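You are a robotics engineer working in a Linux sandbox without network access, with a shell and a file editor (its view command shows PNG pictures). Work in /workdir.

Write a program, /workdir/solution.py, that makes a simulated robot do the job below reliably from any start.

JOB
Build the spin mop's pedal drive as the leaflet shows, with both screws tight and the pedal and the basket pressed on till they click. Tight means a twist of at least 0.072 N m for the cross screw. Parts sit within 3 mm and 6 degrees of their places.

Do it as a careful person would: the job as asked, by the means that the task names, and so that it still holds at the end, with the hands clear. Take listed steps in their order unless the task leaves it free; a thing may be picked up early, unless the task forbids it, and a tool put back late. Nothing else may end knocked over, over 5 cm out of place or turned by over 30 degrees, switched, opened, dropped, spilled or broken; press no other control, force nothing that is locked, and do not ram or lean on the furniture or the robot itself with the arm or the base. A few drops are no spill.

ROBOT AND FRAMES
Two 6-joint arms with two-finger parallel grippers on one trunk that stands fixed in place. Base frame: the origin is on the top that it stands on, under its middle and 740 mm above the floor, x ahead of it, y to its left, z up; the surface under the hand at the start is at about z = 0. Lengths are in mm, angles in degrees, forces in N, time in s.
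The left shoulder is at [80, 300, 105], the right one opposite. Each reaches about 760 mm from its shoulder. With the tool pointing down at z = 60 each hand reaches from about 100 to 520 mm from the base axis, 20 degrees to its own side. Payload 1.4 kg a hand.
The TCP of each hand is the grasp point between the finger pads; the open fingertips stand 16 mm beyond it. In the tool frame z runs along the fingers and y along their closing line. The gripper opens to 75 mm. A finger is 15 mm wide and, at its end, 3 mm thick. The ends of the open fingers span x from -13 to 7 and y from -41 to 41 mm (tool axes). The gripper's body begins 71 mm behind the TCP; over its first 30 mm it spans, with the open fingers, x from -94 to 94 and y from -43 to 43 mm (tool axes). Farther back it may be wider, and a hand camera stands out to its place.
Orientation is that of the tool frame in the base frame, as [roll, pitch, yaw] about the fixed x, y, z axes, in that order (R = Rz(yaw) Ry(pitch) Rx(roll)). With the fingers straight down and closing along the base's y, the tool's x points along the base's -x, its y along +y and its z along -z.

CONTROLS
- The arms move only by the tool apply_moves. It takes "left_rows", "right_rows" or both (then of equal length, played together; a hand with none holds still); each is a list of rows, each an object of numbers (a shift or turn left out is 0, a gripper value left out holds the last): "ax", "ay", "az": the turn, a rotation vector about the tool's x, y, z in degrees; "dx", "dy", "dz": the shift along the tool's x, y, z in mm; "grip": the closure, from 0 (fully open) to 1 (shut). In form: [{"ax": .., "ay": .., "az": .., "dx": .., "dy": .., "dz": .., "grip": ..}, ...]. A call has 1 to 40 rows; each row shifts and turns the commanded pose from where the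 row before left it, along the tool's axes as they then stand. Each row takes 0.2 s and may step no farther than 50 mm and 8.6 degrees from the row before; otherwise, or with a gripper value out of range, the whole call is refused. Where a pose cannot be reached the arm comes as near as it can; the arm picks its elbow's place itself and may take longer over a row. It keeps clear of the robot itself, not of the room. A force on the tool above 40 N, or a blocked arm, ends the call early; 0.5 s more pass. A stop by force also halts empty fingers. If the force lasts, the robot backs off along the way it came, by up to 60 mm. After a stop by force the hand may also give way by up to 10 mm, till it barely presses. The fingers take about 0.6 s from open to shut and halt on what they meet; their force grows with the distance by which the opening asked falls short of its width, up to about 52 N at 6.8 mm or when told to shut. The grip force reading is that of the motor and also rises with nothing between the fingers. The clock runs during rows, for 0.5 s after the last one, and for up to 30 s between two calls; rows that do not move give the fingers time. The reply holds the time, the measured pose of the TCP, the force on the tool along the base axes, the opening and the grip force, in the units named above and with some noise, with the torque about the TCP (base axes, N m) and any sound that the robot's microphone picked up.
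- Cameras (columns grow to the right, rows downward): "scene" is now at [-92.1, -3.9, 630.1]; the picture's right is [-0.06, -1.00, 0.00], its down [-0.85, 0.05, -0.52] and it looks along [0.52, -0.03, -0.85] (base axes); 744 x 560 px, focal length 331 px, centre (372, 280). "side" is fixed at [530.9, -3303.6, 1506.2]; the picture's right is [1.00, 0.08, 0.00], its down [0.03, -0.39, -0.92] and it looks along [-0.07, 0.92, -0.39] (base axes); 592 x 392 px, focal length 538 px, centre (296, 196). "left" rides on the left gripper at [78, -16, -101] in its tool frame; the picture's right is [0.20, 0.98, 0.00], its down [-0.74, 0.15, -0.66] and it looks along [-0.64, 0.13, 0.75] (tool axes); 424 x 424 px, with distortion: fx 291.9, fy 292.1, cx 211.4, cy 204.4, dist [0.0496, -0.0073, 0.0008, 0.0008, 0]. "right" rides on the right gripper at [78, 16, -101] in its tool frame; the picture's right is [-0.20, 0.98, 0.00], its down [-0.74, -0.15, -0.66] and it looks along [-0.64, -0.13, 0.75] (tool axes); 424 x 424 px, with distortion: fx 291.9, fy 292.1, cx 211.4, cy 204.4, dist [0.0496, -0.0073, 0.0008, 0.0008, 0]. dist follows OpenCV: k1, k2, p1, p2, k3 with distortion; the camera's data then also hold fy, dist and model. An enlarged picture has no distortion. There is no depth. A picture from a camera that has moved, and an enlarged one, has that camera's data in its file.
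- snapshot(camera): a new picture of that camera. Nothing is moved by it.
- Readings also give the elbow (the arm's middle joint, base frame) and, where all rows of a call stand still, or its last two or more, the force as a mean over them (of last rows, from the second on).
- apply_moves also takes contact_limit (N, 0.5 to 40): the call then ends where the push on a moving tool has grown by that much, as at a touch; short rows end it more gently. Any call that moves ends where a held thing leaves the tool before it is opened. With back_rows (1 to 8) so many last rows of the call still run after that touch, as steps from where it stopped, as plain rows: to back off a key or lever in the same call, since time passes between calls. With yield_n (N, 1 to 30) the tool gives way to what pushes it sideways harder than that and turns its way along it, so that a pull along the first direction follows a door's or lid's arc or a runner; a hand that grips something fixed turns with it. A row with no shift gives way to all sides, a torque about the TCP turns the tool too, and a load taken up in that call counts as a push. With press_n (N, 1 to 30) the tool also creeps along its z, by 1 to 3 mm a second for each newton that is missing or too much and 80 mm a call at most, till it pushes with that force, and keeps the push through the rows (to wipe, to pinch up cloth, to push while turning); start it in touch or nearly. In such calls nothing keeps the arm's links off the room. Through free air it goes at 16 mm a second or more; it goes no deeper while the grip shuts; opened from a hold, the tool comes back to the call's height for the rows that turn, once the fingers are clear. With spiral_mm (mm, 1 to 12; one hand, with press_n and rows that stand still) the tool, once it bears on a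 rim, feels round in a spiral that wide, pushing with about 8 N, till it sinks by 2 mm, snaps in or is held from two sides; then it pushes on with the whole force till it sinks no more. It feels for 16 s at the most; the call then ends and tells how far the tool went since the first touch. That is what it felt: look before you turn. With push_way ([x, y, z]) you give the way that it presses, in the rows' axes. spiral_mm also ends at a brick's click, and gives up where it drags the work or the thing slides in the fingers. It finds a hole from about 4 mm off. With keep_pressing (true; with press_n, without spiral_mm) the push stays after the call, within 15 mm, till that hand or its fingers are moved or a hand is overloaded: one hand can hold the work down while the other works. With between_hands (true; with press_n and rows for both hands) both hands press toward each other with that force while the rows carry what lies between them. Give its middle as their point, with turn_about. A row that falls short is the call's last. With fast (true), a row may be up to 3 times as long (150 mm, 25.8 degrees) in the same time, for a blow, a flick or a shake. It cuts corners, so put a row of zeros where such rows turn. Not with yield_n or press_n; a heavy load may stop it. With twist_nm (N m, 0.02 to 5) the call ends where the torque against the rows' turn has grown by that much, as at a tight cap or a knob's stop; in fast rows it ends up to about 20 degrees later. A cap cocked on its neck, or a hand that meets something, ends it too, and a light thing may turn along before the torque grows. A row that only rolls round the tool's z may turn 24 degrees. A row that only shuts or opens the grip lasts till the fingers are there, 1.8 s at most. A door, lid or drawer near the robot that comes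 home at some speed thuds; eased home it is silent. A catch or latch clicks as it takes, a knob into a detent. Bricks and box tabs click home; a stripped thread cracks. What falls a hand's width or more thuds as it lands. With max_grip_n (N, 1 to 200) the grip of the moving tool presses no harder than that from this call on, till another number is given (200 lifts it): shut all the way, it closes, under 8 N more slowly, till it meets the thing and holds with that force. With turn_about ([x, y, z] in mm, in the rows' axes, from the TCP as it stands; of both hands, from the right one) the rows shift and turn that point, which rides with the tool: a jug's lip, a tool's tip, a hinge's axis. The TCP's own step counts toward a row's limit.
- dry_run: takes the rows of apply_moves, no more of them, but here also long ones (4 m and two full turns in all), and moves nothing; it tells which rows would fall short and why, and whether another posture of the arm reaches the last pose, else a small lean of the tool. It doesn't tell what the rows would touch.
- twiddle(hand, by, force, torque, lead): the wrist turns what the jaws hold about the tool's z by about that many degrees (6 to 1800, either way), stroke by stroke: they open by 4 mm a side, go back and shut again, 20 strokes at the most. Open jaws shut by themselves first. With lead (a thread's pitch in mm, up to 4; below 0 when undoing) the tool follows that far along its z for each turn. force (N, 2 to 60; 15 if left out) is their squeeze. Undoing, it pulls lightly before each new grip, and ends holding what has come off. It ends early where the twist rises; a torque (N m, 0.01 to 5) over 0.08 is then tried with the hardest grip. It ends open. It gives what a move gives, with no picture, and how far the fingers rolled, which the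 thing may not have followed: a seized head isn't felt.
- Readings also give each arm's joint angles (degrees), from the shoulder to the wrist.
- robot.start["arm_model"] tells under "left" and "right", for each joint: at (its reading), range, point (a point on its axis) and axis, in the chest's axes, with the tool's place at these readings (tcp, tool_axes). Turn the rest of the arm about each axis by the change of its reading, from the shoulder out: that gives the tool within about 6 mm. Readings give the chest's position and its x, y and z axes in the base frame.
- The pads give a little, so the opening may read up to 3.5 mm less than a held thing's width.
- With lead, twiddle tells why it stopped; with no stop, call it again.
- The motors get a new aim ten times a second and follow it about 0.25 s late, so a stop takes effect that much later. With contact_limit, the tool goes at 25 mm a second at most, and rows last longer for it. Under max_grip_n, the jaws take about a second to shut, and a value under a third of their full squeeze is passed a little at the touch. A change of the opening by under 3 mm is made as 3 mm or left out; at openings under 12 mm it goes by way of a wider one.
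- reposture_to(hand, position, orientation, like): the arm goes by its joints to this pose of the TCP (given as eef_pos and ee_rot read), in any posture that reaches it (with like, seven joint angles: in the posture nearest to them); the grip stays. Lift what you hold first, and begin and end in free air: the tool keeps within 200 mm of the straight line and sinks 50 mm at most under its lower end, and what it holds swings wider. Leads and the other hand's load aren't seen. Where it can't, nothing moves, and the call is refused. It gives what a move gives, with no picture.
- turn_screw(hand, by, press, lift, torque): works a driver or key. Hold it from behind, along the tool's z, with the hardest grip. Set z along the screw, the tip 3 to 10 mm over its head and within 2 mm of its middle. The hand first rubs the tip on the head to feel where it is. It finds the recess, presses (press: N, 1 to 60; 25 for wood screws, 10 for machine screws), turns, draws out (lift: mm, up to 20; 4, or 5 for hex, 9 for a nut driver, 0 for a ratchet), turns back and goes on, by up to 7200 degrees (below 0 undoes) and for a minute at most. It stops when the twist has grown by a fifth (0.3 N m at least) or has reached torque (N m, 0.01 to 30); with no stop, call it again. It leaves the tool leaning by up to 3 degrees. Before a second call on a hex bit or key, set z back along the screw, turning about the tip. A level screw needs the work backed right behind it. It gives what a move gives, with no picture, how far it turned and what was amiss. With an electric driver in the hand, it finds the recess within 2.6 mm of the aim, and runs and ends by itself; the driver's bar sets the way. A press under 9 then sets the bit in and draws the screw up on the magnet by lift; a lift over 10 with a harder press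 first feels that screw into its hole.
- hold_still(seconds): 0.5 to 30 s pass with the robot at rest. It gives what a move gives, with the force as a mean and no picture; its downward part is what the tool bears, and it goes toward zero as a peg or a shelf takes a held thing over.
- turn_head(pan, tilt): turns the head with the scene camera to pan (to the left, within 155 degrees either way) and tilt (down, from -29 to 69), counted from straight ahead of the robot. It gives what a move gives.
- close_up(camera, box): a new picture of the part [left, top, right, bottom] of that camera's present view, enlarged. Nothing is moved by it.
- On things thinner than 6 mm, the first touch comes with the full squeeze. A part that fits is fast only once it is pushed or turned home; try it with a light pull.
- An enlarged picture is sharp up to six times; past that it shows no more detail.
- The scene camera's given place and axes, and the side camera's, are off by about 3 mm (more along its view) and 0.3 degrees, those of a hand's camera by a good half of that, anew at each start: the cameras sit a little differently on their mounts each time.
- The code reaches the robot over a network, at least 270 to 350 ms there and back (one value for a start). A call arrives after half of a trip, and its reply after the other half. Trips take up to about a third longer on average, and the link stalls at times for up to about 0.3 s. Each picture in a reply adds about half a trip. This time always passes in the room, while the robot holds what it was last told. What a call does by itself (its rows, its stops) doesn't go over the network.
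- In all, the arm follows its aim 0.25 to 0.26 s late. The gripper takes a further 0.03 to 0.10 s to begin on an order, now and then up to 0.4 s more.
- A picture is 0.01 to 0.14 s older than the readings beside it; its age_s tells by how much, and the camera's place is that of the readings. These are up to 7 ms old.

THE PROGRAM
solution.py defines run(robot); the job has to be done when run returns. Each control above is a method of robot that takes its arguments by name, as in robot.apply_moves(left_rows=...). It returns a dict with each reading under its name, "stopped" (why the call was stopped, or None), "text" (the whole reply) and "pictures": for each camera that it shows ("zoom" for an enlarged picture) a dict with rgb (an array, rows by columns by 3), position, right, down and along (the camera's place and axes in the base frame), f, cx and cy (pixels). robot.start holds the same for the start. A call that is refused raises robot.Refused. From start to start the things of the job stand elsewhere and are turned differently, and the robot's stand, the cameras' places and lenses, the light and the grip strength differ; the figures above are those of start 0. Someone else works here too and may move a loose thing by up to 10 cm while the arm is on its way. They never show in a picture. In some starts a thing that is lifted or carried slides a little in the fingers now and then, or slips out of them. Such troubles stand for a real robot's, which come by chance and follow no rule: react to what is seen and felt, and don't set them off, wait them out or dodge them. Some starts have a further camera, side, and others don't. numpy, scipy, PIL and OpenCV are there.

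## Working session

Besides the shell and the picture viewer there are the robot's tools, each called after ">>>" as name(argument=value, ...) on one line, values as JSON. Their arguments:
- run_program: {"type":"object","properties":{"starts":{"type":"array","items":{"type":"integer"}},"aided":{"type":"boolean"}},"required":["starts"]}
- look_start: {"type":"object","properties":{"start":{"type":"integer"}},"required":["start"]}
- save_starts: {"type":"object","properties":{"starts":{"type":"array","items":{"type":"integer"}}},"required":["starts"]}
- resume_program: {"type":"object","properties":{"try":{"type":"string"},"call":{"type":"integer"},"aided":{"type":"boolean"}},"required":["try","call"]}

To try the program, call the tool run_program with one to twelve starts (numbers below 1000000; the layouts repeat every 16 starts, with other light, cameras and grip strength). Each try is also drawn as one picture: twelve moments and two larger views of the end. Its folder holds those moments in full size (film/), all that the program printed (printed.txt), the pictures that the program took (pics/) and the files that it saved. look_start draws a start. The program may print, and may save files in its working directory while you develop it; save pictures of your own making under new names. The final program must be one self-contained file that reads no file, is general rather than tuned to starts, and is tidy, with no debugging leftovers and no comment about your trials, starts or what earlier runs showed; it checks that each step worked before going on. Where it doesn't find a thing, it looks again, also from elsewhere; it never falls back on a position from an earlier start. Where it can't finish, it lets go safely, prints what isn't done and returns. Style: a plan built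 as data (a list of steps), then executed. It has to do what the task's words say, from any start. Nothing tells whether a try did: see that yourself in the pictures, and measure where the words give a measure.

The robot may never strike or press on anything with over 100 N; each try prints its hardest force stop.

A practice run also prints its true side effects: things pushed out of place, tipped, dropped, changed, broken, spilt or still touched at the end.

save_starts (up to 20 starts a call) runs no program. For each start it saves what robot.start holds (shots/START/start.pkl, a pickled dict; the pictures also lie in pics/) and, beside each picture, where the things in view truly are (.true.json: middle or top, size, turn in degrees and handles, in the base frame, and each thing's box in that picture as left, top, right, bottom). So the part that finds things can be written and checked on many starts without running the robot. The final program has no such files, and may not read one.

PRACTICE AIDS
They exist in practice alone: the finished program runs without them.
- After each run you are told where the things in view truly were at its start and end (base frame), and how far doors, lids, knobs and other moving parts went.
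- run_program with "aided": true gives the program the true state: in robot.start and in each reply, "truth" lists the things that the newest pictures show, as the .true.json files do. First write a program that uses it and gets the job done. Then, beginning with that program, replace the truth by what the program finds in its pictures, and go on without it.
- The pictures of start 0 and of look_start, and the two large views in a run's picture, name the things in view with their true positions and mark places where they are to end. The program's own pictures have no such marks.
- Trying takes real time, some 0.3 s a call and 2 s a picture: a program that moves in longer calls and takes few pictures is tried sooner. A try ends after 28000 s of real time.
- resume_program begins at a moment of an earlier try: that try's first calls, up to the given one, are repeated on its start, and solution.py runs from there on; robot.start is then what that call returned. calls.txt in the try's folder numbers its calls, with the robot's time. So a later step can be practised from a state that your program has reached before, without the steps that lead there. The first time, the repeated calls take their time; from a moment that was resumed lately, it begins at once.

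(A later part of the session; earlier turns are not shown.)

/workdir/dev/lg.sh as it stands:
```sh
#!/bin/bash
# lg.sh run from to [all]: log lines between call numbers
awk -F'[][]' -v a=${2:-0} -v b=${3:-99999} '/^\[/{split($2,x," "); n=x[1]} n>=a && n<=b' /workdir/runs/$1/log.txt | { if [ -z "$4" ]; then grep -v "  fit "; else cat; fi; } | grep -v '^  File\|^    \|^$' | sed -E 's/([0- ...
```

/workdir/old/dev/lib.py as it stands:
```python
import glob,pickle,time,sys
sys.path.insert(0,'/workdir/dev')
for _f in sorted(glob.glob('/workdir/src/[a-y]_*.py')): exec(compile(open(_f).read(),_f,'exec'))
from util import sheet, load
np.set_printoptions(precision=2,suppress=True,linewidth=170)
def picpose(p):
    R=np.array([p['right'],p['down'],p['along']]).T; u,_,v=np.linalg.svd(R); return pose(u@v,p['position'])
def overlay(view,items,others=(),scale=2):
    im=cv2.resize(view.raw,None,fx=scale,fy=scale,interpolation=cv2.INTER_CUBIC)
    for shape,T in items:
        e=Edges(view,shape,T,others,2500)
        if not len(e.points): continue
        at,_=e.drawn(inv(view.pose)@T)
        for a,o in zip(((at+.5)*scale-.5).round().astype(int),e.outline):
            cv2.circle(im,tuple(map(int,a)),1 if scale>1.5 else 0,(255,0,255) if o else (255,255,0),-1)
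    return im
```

```bash
cd /workdir && grep -A32 "unsupported.*Traceback" runs/045_start3/log.txt | sed -n '14,32p'; cat dev/c.py dev/t56.py; ls runs | grep -E "start(3|19)$" | tail -5
```

```text
    ~~~~~~~~~~^^^^^^^^^^^^^
  File "solution.py", line 1987, in seize
    self.reach_for(thing, hold)
    ~~~~~~~~~~~~~~^^^^^^^^^^^^^
  File "solution.py", line 1980, in reach_for
    arm.settle(target, pinch, within=0.6)
    ~~~~~~~~~~^^^^^^^^^^^^^^^^^^^^^^^^^^^
  File "solution.py", line 1201, in settle
    self.learn((self.q - before) * ~off * (np.abs(self.q - before) > radians(0.3)))
    ~~~~~~~~~~^^^^^^^^^^^^^^^^^^^^^^^^^^^^^^^^^^^^^^^^^^^^^^^^^^^^^^^^^^^^^^^^^^^^^
  File "solution.py", line 1146, in learn
    surprise = (np.abs(last) > radians(0.1)) * np.clip(self.q - self.aim - self.lag[side], -0.02, 0.02)
                                                       ~~~~~~~^~~~~~~~~~
TypeError: unsupported operand type(s) for -: 'float' and 'NoneType'

[217 350s] sites 452 stay inf best [70.78 70.84 71.68] [175.48 -18.3 ] -171.53475793197498 [9.2, 9.0, 9.0, 9.0, 11.7, 9.5, 7.2, 1.5]
[220 357s]   fit right cover 0.98/0.94 sh0.89 d [-0.6 -0.1  0.2] r [-0.2  0.1  0.2]
[222 360s]   fit right cover 0.96/0.93 sh0.79 d [0.  0.4 0.1] r [ 0.1 -0.1 -0. ]
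[223 363s] settled after 1
"""c.py run first last : aims and readings"""
from lib import *
L=load(sys.argv[1]); a,b=map(int,sys.argv[2:4]); prev={}
for n,name,k,r in L['calls']:
    if 'aim' not in k:
        if a<=n<=b: print(n,name,k,r.get('stopped'))
        continue
    h=k['hand']; p=prev.get(h); prev[h]=k
    if a<=n<=b and p: print(n,k['rows'],'daim',degrees(k['aim']-p['aim']).round(1),'dq',degrees(k['q']-p['q']).round(1),'lag',degrees(k['q']-k['aim']).round(1),'dp',(k['tool'][:3,3]-p['tool'][:3,3]).round(1),'F',np.array(r[h+'_contact_force']).round(0),'w',r[h+'_width'])
from lib import *
def near(hand,q):
    fr=chain(foot_of(hand),q); B=gripper_balls(hand,19); c,r=arm_balls(fr); P=np.r_[carry(fr[-1],B[:,:3]),c[4:]]; R=np.r_[B[:,3],r[4:]]; out=[]
    for nm,d in (('mast',np.hypot(P[:,0]+.2*P[:,2],P[:,1])-R),('trunk',np.where(P[:,2]-R<165,np.hypot(P[:,0],P[:,1])-R,999)),('base',np.where(P[:,2]-R<165,np.hypot(P[:,0]-60,P[:,1]-300*SIDES[hand])-R,999))):
        k=np.argmin(d); out.append(f'{nm} {d[k]:.0f} {P[k].round()}')
    return ' | '.join(out)
for f in sorted(glob.glob('/workdir/runs/04[23]*/log.pkl')):
    run=f.split('/')[-2]; L=load(run); last=None; best={}
    for n,name,k,r in L['calls']:
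        if 'q' not in k: continue
        h=k['hand']; z=r.get(h+" joints allow a turn about the tool's z of")
        if ("robot's body" in r['text'] or z==[0,0]) and (last is None or norm(k['q']-last)>.1):
            last=k['q']; print(run,n,h,'STOP' if "robot's body" in r['text'] else 'zero',degrees(k['q']).round(),near(h,k['q']))
016_start19
042_start19
043_start3
044_start3
045_start3
```

View /workdir/runs/045_start3/film.png

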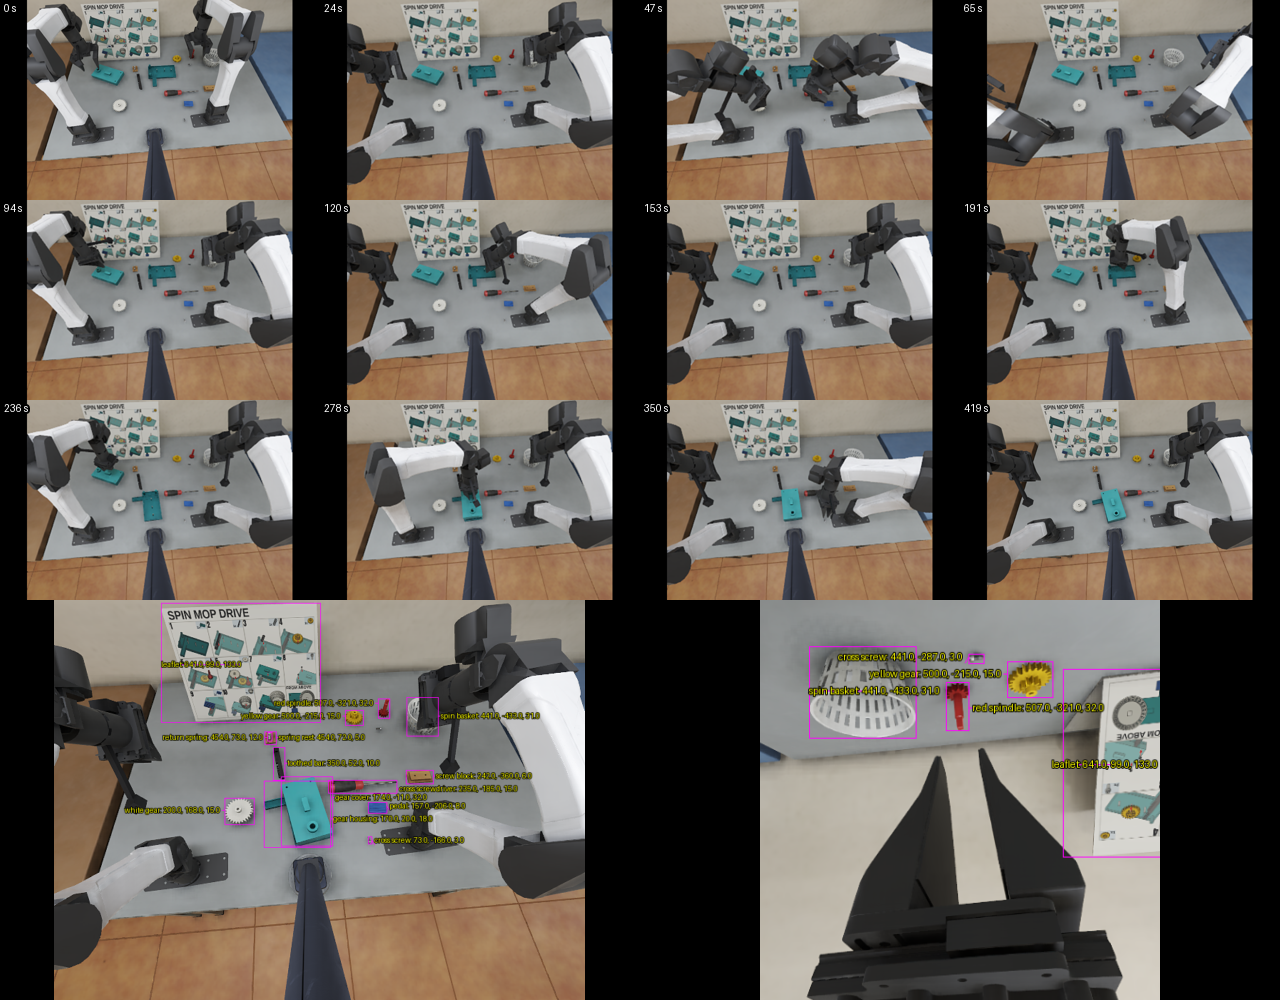

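```bash
cd /workdir && for r in 042_start19 043_start3; do echo == $r; dev/lg.sh $r | sed -n '/STATE 7 screw/,/STATE 9/p' | cut -c1-170 | head -24; done; cd dev; sed -i 's#runs/04\[23\]\*#runs/04[2-9]*#' t56.py; python t56.py | head -30; python c.py 045_start3 195 253 | cut -c1-170 | sed -n '1,6p;12,20p'
```

```text
== 042_start19
[412 797s] === STATE 7 screw 1
[412 797s] screw 1 direct inf relay 16.87
[421 822s] settled after 3
[429 842s] pick short -2.70 miss [ 0.28 -0.27 2.37]
[430 844s] closed 7.8
[445 873s] screw 1 direct 7.81 relay inf
[451 890s] settled after 1
[456 899s] pick short 0.98 miss [ 0.93 -2.05 -1.26]
[457 901s] closed 7.7
[462 909s] screw 1 right tilt 45.63 q [ 70. -5. 36. -74. -12. -12.]
[467 922s] settled after 3
[467 922s] lined up 9.2 [ 0.8 0.4 12.5 1. -0.4 0.6]
[470 928s] sunk 5.19 [ 0.8 -0.1 3.9 0.7 0.6 0.5] [-0.8 -1.7 0. ]
[476 935s] seated? [ 0. -0.6 0.6 -0.2 0.2 0.6]
[476 935s] === STATE 8 screw 2
[476 935s] screw 2 direct 7.85 relay inf
[480 949s] reply apply_moves {'stopped': "stopped in row 5 (right hand): the arm was blocked (arm near the robot's body); the commanded pose is now the measured one", 'st
[480 949s] TROUBLE the right arm was stopped: stopped in row 5 (right hand): the arm was blocked (arm near the robot's body); the commanded pose is now the measured one
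[481 951s] Traceback (most recent call last):
<run_path>.Trouble: the right arm was stopped: stopped in row 5 (right hand): the arm was blocked (arm near the robot's body); the commanded pose is now the measured one
During handling of the above exception, another exception occurred:
Traceback (most recent call last):
Refused: it found no way there; nothing moved
[481 951s] cpu 113.95
== 043_start3
[157 250s] === STATE 7 screw 1 wall 8.5
[157 250s] screw 1 direct 9.94 relay 17.54
[161 267s] reply apply_moves {'right hand out of reach, approached as far as the arm can': "row 2 (row 2: the arm would meet the robot's body; short by 5.0 mm and 2.0 deg
[161 267s] TROUBLE the right arm was stopped: out of reach
[164 273s] screw 1 direct 12.88 relay 17.57
[168 280s] reply apply_moves {'right hand out of reach, approached as far as the arm can': "row 4 (row 4: the arm would meet the robot's body; short by 7.0 mm and 2.0 deg
[168 280s] TROUBLE the right arm was stopped: out of reach
[171 285s] screw 1 direct 15.96 relay 18.02
[173 288s] reply apply_moves {'right hand out of reach, approached as far as the arm can': "row 2 (row 2: the arm would meet the robot's body; short by 6.0 mm and 1.0 deg
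[173 288s] TROUBLE the right arm was stopped: out of reach
[176 293s] GAVE UP 3 attempts have failed
[177 301s] === STATE end wall 9.7
[177 301s] cpu 38.85 rss 248
042_start19 480 right STOP [128. -14.  54. -27. -19.  44.] mast 83 [ -82. -119.  209.] | trunk 106 [ -75. -127.  161.] | base 83 [  24. -207.  117.]
043_start2 198 right zero [ 92.   5.  28. -30. -15.  71.] mast 50 [ 36. -29. 121.] | trunk 15 [ 47.  31. 199.] | base 213 [ 99. -73. 140.]
043_start2 206 right zero [ 89.   7.  36. -41. -14.  73.] mast 57 [ 49. -32.  86.] | trunk 28 [ 65.  26. 167.] | base 211 [113. -78. 103.]
043_start2 218 right zero [ 92.   5.  29. -31. -15.  72.] mast 51 [ 44.  -8. 120.] | trunk 15 [ 51. -25. 206.] | base 212 [101. -75. 138.]
043_start3 161 right STOP [133. -10.  47. -19. -17.  42.] mast 93 [-108. -119.  221.] | trunk 116 [ -11. -133.  130.] | base 91 [   7. -206.  140.]
043_start3 168 right STOP [130. -12.  52. -25. -20.  44.] mast 88 [ -91. -120.  208.] | trunk 112 [ -83. -130.  159.] | base 86 [  21. -205.  121.]
043_start3 173 right STOP [131. -13.  47. -17. -19.  43.] mast 88 [ -97. -119.  229.] | trunk 115 [ -87. -130.  182.] | base 86 [  17. -207.  147.]
045_start3 197 right zero [ 38. -58.  14. -43.  17.  22.] mast 246 [  74. -203.  470.] | trunk 999 [ 170. -153.  405.] | base 999 [ 170. -153.  405.]
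045_start3 214 right STOP [ 48. -17.  55. -30.  16. -51.] mast 145 [  34. -152.  155.] | trunk 136 [  34. -152.  155.] | base 85 [ 101. -207.  112.]
045_start3 243 left STOP [-80.  36. -10. -40. -12.  76.] mast 135 [   6. -151.  152.] | trunk 125 [  85. -113.  111.] | base 397 [ 138. -131.  190.]
045_start3 251 right STOP [ 62. -15.  44. -21.   6. -40.] mast 151 [  83. -125.  147.] | trunk 133 [  83. -125.  147.] | base 101 [ 108. -193.  147.]
195 13 daim [ 74.8 -26.8   1.7  12.4 -12.6   1.8] dq [ 74.  -27.    1.7  11.8 -11.9   1.7] lag [-0.4  0.2 -0.4 -0.3  0.3  0.1] dp [ 89.5 254.6  79.5] F [2. 1. 4.] w 19.2
196 reposture_to {'hand': 'right', 'position': [263.5, -300.7, 205.0], 'orientation': [180.0, 36.0, 180.0]} None
197 48 daim [132.1  26.4  23.3   5.6 -18.8  40.5] dq [ 38.2 -22.7 -10.6 -18.1  17.   22. ] lag [-93.9 -48.3 -34.7 -24.2  35.7 -18.5] dp [-98.  133.3 205.7] F [ 1. -0. -2.
198 reposture_to {'hand': 'right', 'position': [171.5, -171.0, 407.3], 'orientation': [-96.8, 68.4, -41.2]} None
199 7 daim [-119.3  -36.5  -29.6  -14.9   33.1  -29. ] dq [-26.3  11.4   4.9   8.7  -2.3  -9.7] lag [-0.9 -0.3 -0.2 -0.6  0.3  0.8] dp [  89.4  -55.8 -102.1] F [-0.  1.  
200 hold_still {'seconds': 0.5} None
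209 7 daim [ 0.   0.   0.   0.2 -0.  -0.1] dq [ 0.1 -0.   0.  -0.   0.  -0.2] lag [ 0.1  0.  -0.  -0.4  0.1 -0.1] dp [-0.2  0.2  0. ] F [-0.  0. -0.] w 18.5
210 7 daim [ 0.   0.   0.   0.1 -0.1 -0.2] dq [ 0.1  0.2 -0.1 -0.1  0.  -0.2] lag [ 0.2  0.2 -0.1 -0.7  0.2 -0.1] dp [ 0.2  0.7 -0.1] F [-0.  1. -1.] w 18.5
211 7 daim [ 0.   0.   0.   0.2 -0.4 -0.2] dq [-0.1 -0.1  0.1  0.3  0.  -0.2] lag [ 0.1  0.1  0.  -0.6  0.6 -0.2] dp [-0.9 -0.8  0. ] F [0. 0. 1.] w 18.5
212 7 daim [ 0.   0.   0.   0.1 -0.1 -0.2] dq [ 0.1  0.1  0.   0.3 -0.  -0.4] lag [ 0.2  0.2  0.  -0.4  0.7 -0.3] dp [-1.  -0.7 -0. ] F [-1.  0.  0.] w 18.5
213 7 daim [ 0.   0.   0.  -0.4 -0.2  0.1] dq [-0.1  0.  -0.1 -0.7 -0.   0. ] lag [ 0.1  0.3 -0.  -0.8  0.9 -0.4] dp [ 1.9  2.  -0.6] F [0. 2. 0.] w 18.5
214 7 daim [ 0.   0.   0.   1.1 -0.1  0. ] dq [-0.  -0.2  0.   1.2  0.   0.1] lag [ 0.1  0.1  0.  -0.6  1.  -0.3] dp [-3.  -3.4  1.2] F [0. 2. 1.] w 18.5
215 hold_still {'seconds': 0.5} None
216 reposture_to {'hand': 'right', 'position': [76.5, -164.9, 34.4], 'orientation': [176.8, -17.6, 176.6]} None
217 11 daim [-0.4 -4.1 -7.7 10.6  0.7  0.2] dq [-0.5 -3.6 -7.2 10.9 -0.1  0.6] lag [-0.1  0.6  0.5 -0.3  0.2  0.1] dp [ 0.3 -0.9 39.7] F [ 0.  0. -2.] w 18.5
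```

```bash
cd /workdir && cat src/d_parts.py | sed -n '120,223p'
```

```text
ANY_WAY, EITHER_WAY, ACROSS = tuple(range(0, 360, 15)), (0, 180), (90, 270)


@dataclass(eq=False)
class Grasp:
    """Where a thing is pinched, in its own frame; how far below that the fingertips may go; its width there; the turns
    of the closing line from its y, the tilts about that line and the leans about its y; the force; and the turns about
    its z through which it is to be swung at its goal. The angles are in degrees."""
    centre: tuple
    depth: float
    width: float
    yaws: tuple
    tilts: tuple = (0, 8, -8, 16, -16, 24, -24, 32, -32, -40, -47)
    leans: tuple = (0,)
    force: float = 30
    swings: tuple = (0,)

    @cached_property
    def poses(self):
        """The tool's poses in the thing's frame."""
        lean, yaw, tilt = radians(list(product(self.leans, self.yaws, self.tilts))).T
        depth = (self.depth - 5 * np.abs(sin(tilt))) / cos(tilt)
        return pose(turn(1, lean) @ turn(2, yaw) @ turn(1, tilt) @ DOWN, self.centre) @ shift(-PAD_X, 0, depth - TIP)


class HeadGrasp(Grasp):
    """A lying screw's head, pinched by the very ends of the fingers. Its tilts are to the sides."""

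    @cached_property
    def poses(self):
        lean, yaw, tilt = radians(list(product(self.leans, self.yaws, self.tilts))).T
        skew, slant = wrap(yaw, pi), np.clip((lean + SCREW_LYING) / 0.35, -1, 1)
        turned = turn(1, -SCREW_LYING) @ turn(2, skew) @ turn(0, tilt) @ turn(1, lean + SCREW_LYING) @ turn(2, yaw - skew) @ DOWN
        return pose(turned, self.centre) @ shift(slant * cos(yaw) - 1.5, 0, 3.2 - 0.3 * np.abs(slant) - 6 * np.abs(tilt) - TIP)


@dataclass
class Kind:
    """A thing's shape, the turn after which it looks the same, the rough solids that the hands keep clear of,
    its grasps (all but the first only serve to move it about the table), how it lies on the table, into how many
    turns that look nearly alike its period falls, the merit that a fit must have for it to count as found, how
    costly a hold may be before it is rather laid down on the way, and by how many degrees it may lean after a fall."""
    shape: Shape
    period: float
    blocks: list
    grasps: list = ()
    lie: np.ndarray = field(default_factory=lambda: np.eye(4))
    twins: int = 1
    least: float = 0.72
    patience: float = 9.0
    leans: tuple = (0, 18, 38)

    def resting(self, T):
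        """The pose near T in which it lies on the table."""
        return levelled(T @ inv(self.lie)) @ self.lie

    @cached_property
    def hull(self):
        """Points all over the rough solids."""
        return np.concatenate([np.r_[s.corners, (s.corners + np.roll(s.corners, 1, 0)) / 2] for s in self.blocks])

    @cached_property
    def footprint(self):
        """Points all over the ground that it takes as it lies."""
        corners = carry(self.lie, self.hull)
        grid = np.mgrid[-120:121:12.0, -120:121:12.0, 0:1].reshape(3, -1).T
        under = carry(inv(self.lie), grid)
        below = np.any([solid.hides(under, np.tile(self.lie[2, :3], (len(under), 1))) for solid in self.blocks], axis=0)
        return np.r_[under[below], self.hull[cv2.convexHull(corners[:, :2].astype(np.float32), returnPoints=False)[:, 0]]]


def kinds():
    housing, cover, rest, block = housing_shape(), cover_shape(), rest_shape(), block_shape()
    handle = Grasp((0, 0, 163), 11.5, 32.2, EITHER_WAY, leans=(-85.6,), force=200)
    head = HeadGrasp((0, 0, 15.5), 0, 9.2, EITHER_WAY, (0,), (-38, -42, -46, -54, -63, -72, -80), force=45)
    return {
        "housing": Kind(housing, 2 * pi, housing.solids[:11] + [post(6, 35.1, *at) for at in POSTS]
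                        + [post(2.7, 31.5, x, AXLE_Y) for x in PINS.values()],
                        [Grasp((PINS["yellow gear"], AXLE_Y, 21), 7, 5.4, ANY_WAY, force=52)]),
        "cover": Kind(cover, 2 * pi, cover.solids[:2] + [post(14, 37, PINS["spindle"], AXLE_Y)],
                      [Grasp((-4, 2, 30.5), 4.2, 15, EITHER_WAY, force=40), Grasp((PINS["spindle"], AXLE_Y, 32), 5.7, 28, ANY_WAY, force=52)]),
        "basket": Kind(basket_shape(), pi / 2, [cone(0, 0, 50, 65, 0, 62, 8, edged=False)],
                       [Grasp((0, 0, 18), 6, 15.4, EITHER_WAY + ACROSS, (-8, -14, -20, -26), force=52)]),
        "white gear": Kind(white_shape(), pi / 14, [post(37.4, 20), post(8.1, 29)], [Grasp((0, 0, 25), 3.8, 16.2, ANY_WAY)]),
        "yellow gear": Kind(yellow_shape(), pi, [post(29.9, 10), post(14.9, 21.1), post(8.1, 29)],
                            [Grasp((0, 0, 25.5), 3.4, 16.2, ANY_WAY)], twins=11),
        "spindle": Kind(spindle_shape(), pi / 2, [post(17.3, 10), post(6.4, 64)], [Grasp((0, 0, 39), 8, 12.8, ANY_WAY)],
                        twins=3, leans=(0, 25, 80, 103)),
        "bar": Kind(bar_shape(), 2 * pi, [slab(-8.5, 8.2, -57, 57, 9.6), post(5, 18.3, *PEG)], [Grasp((-0.13, -15, 7), 2.7, 16.7, ACROSS)]),
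        "pedal": Kind(pedal_shape(), pi, [slab(-25, 25, -16, 16, 16)],
                      [Grasp((0, 0, 11.5), 7.5, 31.8, EITHER_WAY, force=52), Grasp((0, 0, 11.5), 7.5, 50, ACROSS)]),
        "rest": Kind(rest, pi, rest.solids),
        "block": Kind(block, pi, block.solids),
        "screwdriver": Kind(driver_shape(), 2 * pi, [slab(-15, 15, -17, 17, 205, 102), slab(-3, 3, -5, 5, 102)],
                            [replace(handle, yaws=(0,), swings=(52, 26, 0, -26, -52)), handle], shift(-102, 0, 3) @ spin(radians(85.6), 1), least=0.58),
        "spring": Kind(spring_shape(), pi, [slab(-6, 6, -14.5, 14.5, 6, -6)],
                       [Grasp((0, 0, 0), 2.6, 11.7, ACROSS, force=15), Grasp((0, 0, 1.5), 3.5, 29, EITHER_WAY, force=8)],
                       shift(z=5.85), patience=40),
        "screw": Kind(screw_shape(), 2 * pi, [post(4.6, SCREW_LENGTH)],
                      [head, replace(head, yaws=(0, 25, -25, 180, 205, 155), tilts=(0, 12, -12), leans=tuple(range(-120, -39, 10)))],
                      shift(z=3.6) @ spin(SCREW_LYING, 1) @ shift(z=-9)),
        "leaflet": Kind(leaflet_shape(), 2 * pi, [Solid(rect(-215, 215, -99, 97), rect(-215, 215, 38, 97), 0, 270, edged=False),
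                                                  slab(-2000, 2000, 105, 500, 2000)]),
    }
```

```bash
cd /workdir && grep -l dry_run dev/*.py src*/*.py *.py 2>/dev/null | head; grep -rh "would fall\|dry_run" runs/00*/printed.txt runs/00*/calls.txt runs/01*/printed.txt 2>/dev/null | cut -c1-400 | sort | uniq -c | sort -rn | head -8; cat src/a_base.py | sed -n 1,60p
```

```text
dev/m4.py
      1 right hand would fall short: row 1 (row 1: joint 4 at its end (1 is at the shoulder); short by 80.0 mm and 0.0 degrees; no clear posture reaches the last pose from here; it does with the tool turned by [21.0, -21.0, 0.0] degrees about the base axes)
      1 16 14.6 s dry_run
      1 15 14.3 s dry_run
"""Builds the spin mop's pedal drive with two arms, a head camera and two hand cameras.

Things are found by fitting their edges in the pictures. The same fits calibrate the arms as the work goes on.
Lengths are in mm and angles in radians, unless a name or a comment says otherwise.
"""
from contextlib import suppress
from dataclasses import dataclass, field, replace
from functools import cached_property
from itertools import count, dropwhile, islice, product

import cv2
import numpy as np
from numpy import cos, degrees, pi, radians, sin
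from numpy.linalg import norm
from scipy.ndimage import gaussian_filter1d
from scipy.spatial.transform import Rotation


class Trouble(Exception):
    """Something did not work out; the text says what."""


# ---------------------------------------------------------------- poses

X, Y, UP = np.eye(3)


def turn(axis, angle):
    """Rotation matrices about x, y or z (0, 1, 2), for one angle or an array of them."""
    R = np.zeros(np.shape(angle) + (3, 3))
    i, j = (axis + 1) % 3, (axis + 2) % 3
    R[..., axis, axis] = 1
    R[..., i, i] = R[..., j, j] = cos(angle)
    R[..., j, i], R[..., i, j] = sin(angle), -sin(angle)
    return R


def pose(rot=np.eye(3), at=(0, 0, 0)):
    T = np.zeros(np.broadcast_shapes(np.shape(rot)[:-2], np.shape(at)[:-1]) + (4, 4))
    T[..., :3, :3], T[..., :3, 3], T[..., 3, 3] = rot, at, 1
    return T


def shift(x=0.0, y=0.0, z=0.0):
    return pose(at=np.stack(np.broadcast_arrays(x, y, z), -1))


def spin(angle, axis=2):
    return pose(turn(axis, angle))


def flat(x, y, yaw):
    return shift(x, y) @ spin(yaw)


def raised(T, height):
    return shift(z=height) @ T


def inv(T):
```

```bash
cd /workdir && for s in 0 14; do echo == $s; dev/lg.sh 045_start$s | sed -n '/STATE [78] screw/,$p' | grep -v "pinch\|twirled\|settled\| bit " | sed -E 's/np.float64//g' | cut -c1-150 | head -80; done
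```

```text
== 0
[198 313s] === STATE 7 screw 1 wall 10.8
[198 313s] screw 1 direct inf relay 15.89
[214 340s] pick short -3.36 miss [ 1.88 -2.58 3.31]
[215 342s] closed 7.8
[229 362s] screw 1 direct 7.90 relay inf
[244 389s] pick short -1.93 miss [-0.12 -0.44 1.72]
[245 391s] closed 7.8
[251 398s] screw 1 left tilt 62.47 q [ -64. 0. 45. -110. 2. 4.]
[257 411s] lined up 9.2 [ 1.1 -0.5 15.4 -0.6 -0.9 0.2]
[259 413s] sunk 5.19 [-1.8 -0.2 5.4 -0.5 0.7 0.3] [-1.1 4.3 0.7]
[266 420s] seated? [-0.4 0. -0.1 0. 0.5 -3.4]
[266 420s] === STATE 9 screw 1 wall 14.7
[283 458s] stroke 213.93 gap 4.32 miss [2.44 4.12 2.19] bias [0. 0. 0.] [ 0.8 -0.8 0.6] (194, 58.0, [265.0, -96.0, 38.0])
[298 486s] TROUBLE the cover is not where it was seen 
[332 542s] stroke 622.99 gap 3.37 miss [1.18 2.63 1.45] bias [0. 0. 0.] [-0.2 -0.1 1.3] (204, -20.0, [265.0, -96.0, 38.0])
[346 568s] stroke 840.62 gap 2.95 miss [1.74 0.26 1.53] bias [ 0.59 1.32 -0.06] [0. 0.1 1.3] (349, -19.0, [263.0, -98.0, 37.0])
[350 581s] stroke 1056.07 gap 2.47 miss [-1.6 -3.5 1.02] bias [ 1.46 1.45 -0.02] [-0.3 0.3 0.4] (133, -19.0, [264.0, -98.0, 37.0])
[365 609s] stroke 1272.31 gap 1.99 miss [1.34 1.44 2.06] bias [ 0.66 -0.3 -0.14] [-0.1 -0.1 1.3] (279, -20.0, [263.0, -97.0, 36.0])
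[369 623s] stroke 1482.36 gap 1.51 miss [-5.21 -2.88 0.35] bias [1.33 0.42 0.34] [-1.9 -1.2 1.3] (68, -25.0, [267.0, -94.0, 36.0])
[383 650s] stroke 1699.28 gap 1.05 miss [3.4 2.95 0.86] bias [-0.67 -1.02 0.05] [-0.5 -1.6 1.9] (213, -24.0, [265.0, -95.0, 35.0])
[397 676s] stroke 1916.65 gap 0.57 miss [1.66 2.78 1.08] bias [1.03 0.45 0.1 ] [ 0.2 -1.3 2.2] (359, -23.0, [263.0, -97.0, 35.0])
[411 702s] stroke 2133.39 gap 0.09 miss [0.9 0.31 1.61] bias [1.87 1.84 0.34] [-1.7 -1.9 0.8] (148, -23.0, [261.0, -98.0, 34.0])
[424 719s] creep 2173.39 0.08 [-1.1 0.6 5. ] (108, -23.0, [261.0, -98.0, 34.0])
[426 720s] creep 2181.39 0.04 [-4.5 -2.7 0.8] (100, -23.0, [261.0, -98.0, 34.0])
[428 722s] creep 2189.39 0.06 [-2.8 -2. 0.2] (93, -24.0, [262.0, -97.0, 34.0])
[430 724s] creep 2197.39 0.05 [-1.8 -2.3 0.8] (86, -24.0, [263.0, -96.0, 34.0])
[432 725s] creep 2205.39 0.05 [-3.6 -4.6 -1.5] (78, -24.0, [263.0, -97.0, 34.0])
[434 727s] creep 2213.39 0.04 [-3.6 -1.6 0.8] (70, -24.0, [263.0, -97.0, 34.0])
[436 728s] creep 2221.39 0.11 [-1.5 -0.7 1. ] (65, -25.0, [263.0, -97.0, 34.0])
[438 730s] creep 2229.39 0.06 [-2.3 -1.8 -1.7] (63, -29.0, [263.0, -97.0, 34.0])
[443 736s] === STATE 11 screwdriver wall 29.6
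[443 736s] screwdriver direct 7.01 relay inf
[455 758s] pick short -0.39 miss [-0.05 0.56 0.47]
[456 760s] closed 32.5
[464 771s] === STATE screw 1 up wall 30.7
[490 805s] engage [0.78 0.28] felt [ 0.67 -0.74 -2.02]
[492 807s] drive 11 0.20 0.00 [-2.14 -0. -1.96] [-0.3 -1.8 11.1] (62, -29.0, [264.0, -97.0, 34.0])
[494 809s] drive 11 0.18 0.10 [-2.42 0.6 -2.89] [-0.4 -2.4 9.8] (62, -29.0, [264.0, -97.0, 34.0])
[496 811s] drive 11 0.17 0.08 [-2.95 0.82 -2.94] [-0.2 -1.6 10.9] (62, -29.0, [264.0, -97.0, 34.0])
[498 814s] drive 11 0.17 0.11 [-3.05 1.38 -2.99] [-0.8 -1.7 8.2] (62, -29.0, [264.0, -97.0, 34.0])
[500 816s] drive 11 0.18 0.08 [-3.38 2.13 -3.2 ] [-0.4 -2.8 10.2] (63, -30.0, [264.0, -97.0, 34.0])
[502 818s] drive 11 0.21 0.09 [-3.82 3.14 -3.29] [ 0. -2.3 10.1] (63, -30.0, [264.0, -97.0, 34.0])
[504 820s] drive 11 0.23 0.06 [-3.87 4.1 -3.9 ] [-2.7 -0.3 7.9] (63, -30.0, [264.0, -97.0, 34.0])
[506 823s] drive 11 0.25 0.06 [-3.44 4.32 -4.11] [-0.3 -1.6 10.6] (60, -30.0, [263.0, -96.0, 34.0])
[508 825s] drive 11 0.28 0.07 [-3.27 4.56 -4.22] [-2.2 2.6 7.9] (57, -30.0, [263.0, -96.0, 34.0])
[510 827s] drive 11 0.28 0.10 [-3.2 5.46 -3.82] [-2.4 1.7 8.7] (52, -30.0, [263.0, -96.0, 34.0])
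[512 830s] drive 11 0.29 0.11 [-2.74 5.55 -3.74] [-2.7 1.7 5.9] (45, -30.0, [263.0, -96.0, 34.0])
[514 832s] drive 11 0.34 0.18 [-1.82 5.7 -3.34] [-3.6 2.1 8. ] (37, -30.0, [264.0, -96.0, 34.0])
[516 834s] drive 11 1.22 0.21 [-1.21 6.05 -3.43] [-3.1 2.3 6.9] (30, -31.0, [264.0, -96.0, 34.0])
[518 836s] drive 11 8.22 0.23 [-1.22 6.32 -3.24] [-2.7 2.2 7.8] (29, -38.0, [263.0, -96.0, 34.0])
[520 840s] === STATE 13 screwdriver wall 34.5
[520 840s] screwdriver direct 3.73 relay inf
[532 863s] === STATE end wall 35.3
[533 867s] cpu 51.69 rss 276
== 14
[296 464s] === STATE 8 screw 2 wall 16.3
[296 464s] screw 2 direct 9.01 relay 17.81
[312 490s] pick short -1.37 miss [0.76 0.11 0.48]
[313 492s] closed 7.7
[318 500s] screw 2 left tilt 36.43 q [-61. 21. 11. -22. 35. -85.]
[324 513s] lined up 9.2 [-0.1 -0.8 11.2 -0.8 1. 0. ]
[327 518s] sunk 5.19 [0.3 1.1 3.3 0.7 0.8 0.1] [-0.7 1.6 1.1]
[336 532s] seated? [ 0.1 -0. 0.2 0.2 0.2 -2.6]
[336 532s] === STATE 10 screw 2 wall 19.4
[351 564s] stroke 181.28 gap 4.32 miss [3.4 3.32 0.38] bias [0. 0. 0.] [-1. 0.7 0.8] (108, -90.0, [320.0, 79.0, 38.0])
[367 597s] stroke 397.60 gap 3.92 miss [1.48 0.65 3.07] bias [ 1.7 1.66 -0.5 ] [1.5 0.1 1.7] (254, -90.0, [319.0, 79.0, 38.0])
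[371 611s] stroke 613.50 gap 3.44 miss [-1.3 -2.24 0.32] bias [2.44 1.99 0.15] [-1.4 0.8 1.2] (38, -90.0, [319.0, 79.0, 37.0])
[375 625s] stroke 829.95 gap 2.97 miss [-1.01 -0.19 2.39] bias [ 1.79 0.87 -0.35] [-1.3 1.1 0.2] (183, -90.0, [318.0, 79.0, 37.0])
[379 639s] stroke 1046.72 gap 2.49 miss [ 2.86 -0.44 1.62] bias [1.28 0.77 0.12] [0.2 1. 0.9] (326, -89.0, [315.0, 79.0, 36.0])
[394 670s] stroke 1263.46 gap 2.01 miss [ 2.25 0.05 -0.42] bias [2.71 0.56 0.3 ] [-1.3 0.6 0.9] (110, -88.0, [313.0, 81.0, 36.0])
[398 684s] stroke 1478.47 gap 1.53 miss [-4.35 -0.73 2.58] bias [ 3.84 0.58 -0.2 ] [-4.4 2.7 -1. ] (257, -89.0, [314.0, 81.0, 36.0])
[412 712s] stroke 1695.02 gap 1.06 miss [3.7 2.34 1.09] bias [1.84 0.22 0.55] [0.2 0.5 1. ] (43, -88.0, [311.0, 82.0, 35.0])
[427 742s] stroke 1910.77 gap 0.58 miss [ 1.1 0.51 -0.76] bias [3.69 1.38 0.71] [-2.1 0.9 1.7] (189, -88.0, [310.0, 82.0, 35.0])
[431 756s] stroke 2126.15 gap 0.11 miss [-4.22 -0.57 0.12] bias [4.24 1.64 0.21] [-1.7 1.3 1.9] (334, -88.0, [310.0, 82.0, 34.0])
[445 777s] creep 2174.15 0.17 [-4.8 3. 3.9] (287, -88.0, [310.0, 82.0, 34.0])
[447 779s] creep 2182.15 0.14 [-3.4 4.2 0.4] (288, -96.0, [310.0, 81.0, 34.0])
[452 786s] === STATE 12 screwdriver wall 30.3
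[452 786s] screwdriver direct inf relay 14.49
[470 822s] pick short 0.36 miss [-2.51 -1.47 0.69]
[471 824s] closed 33.0
[487 849s] screwdriver direct 6.76 relay inf
[501 878s] pick short -0.16 miss [ 0.61 -0.15 0.58]
[502 880s] closed 32.3
[510 892s] === STATE screw 2 up wall 33.7
[539 937s] engage [-0.04 -0.13] felt [-0.74 -0.49 -2.21]
[541 939s] drive 11 0.01 -0.01 [-1.65 1.38 -0.42] [ 1. -0.2 10.9] (288, -96.0, [310.0, 81.0, 34.0])
[543 942s] drive 11 -0.08 0.09 [-1.6 2. -1.53] [ 0.3 -2.3 11.7] (289, -96.0, [310.0, 82.0, 34.0])
[545 944s] drive 11 -0.07 0.17 [-1.48 2.42 -1.66] [ 0.1 -2.6 11. ] (287, -96.0, [310.0, 82.0, 34.0])
[547 947s] drive 11 -0.07 0.20 [-0.32 3.12 -1.67] [-0.9 -2.6 10.7] (280, -96.0, [310.0, 82.0, 34.0])
[549 949s] drive 11 -0.01 0.24 [-0.45 3.73 -1.83] [-0.9 -1.3 10. ] (272, -96.0, [310.0, 82.0, 34.0])
[551 952s] drive 11 0.86 0.28 [-1.1 4.96 -2.65] [-0.4 -1.1 8.6] (266, -97.0, [310.0, 82.0, 34.0])
[553 954s] drive 11 7.13 0.19 [-0.4 5.58 -2.7 ] [ 1.4 -3. 10.8] (264, -103.0, [310.0, 82.0, 34.0])
[556 960s] === STATE 13 screwdriver wall 37.5
[556 960s] screwdriver direct inf relay 10.80
[568 983s] screwdriver direct 3.83 relay inf
[582 1015s] pick short 0.59 miss [ 0.2 1.08 -0.57]
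[583 1017s] closed 31.9
[597 1038s] === STATE end wall 40.7
[598 1048s] cpu 86.40 rss 253
```

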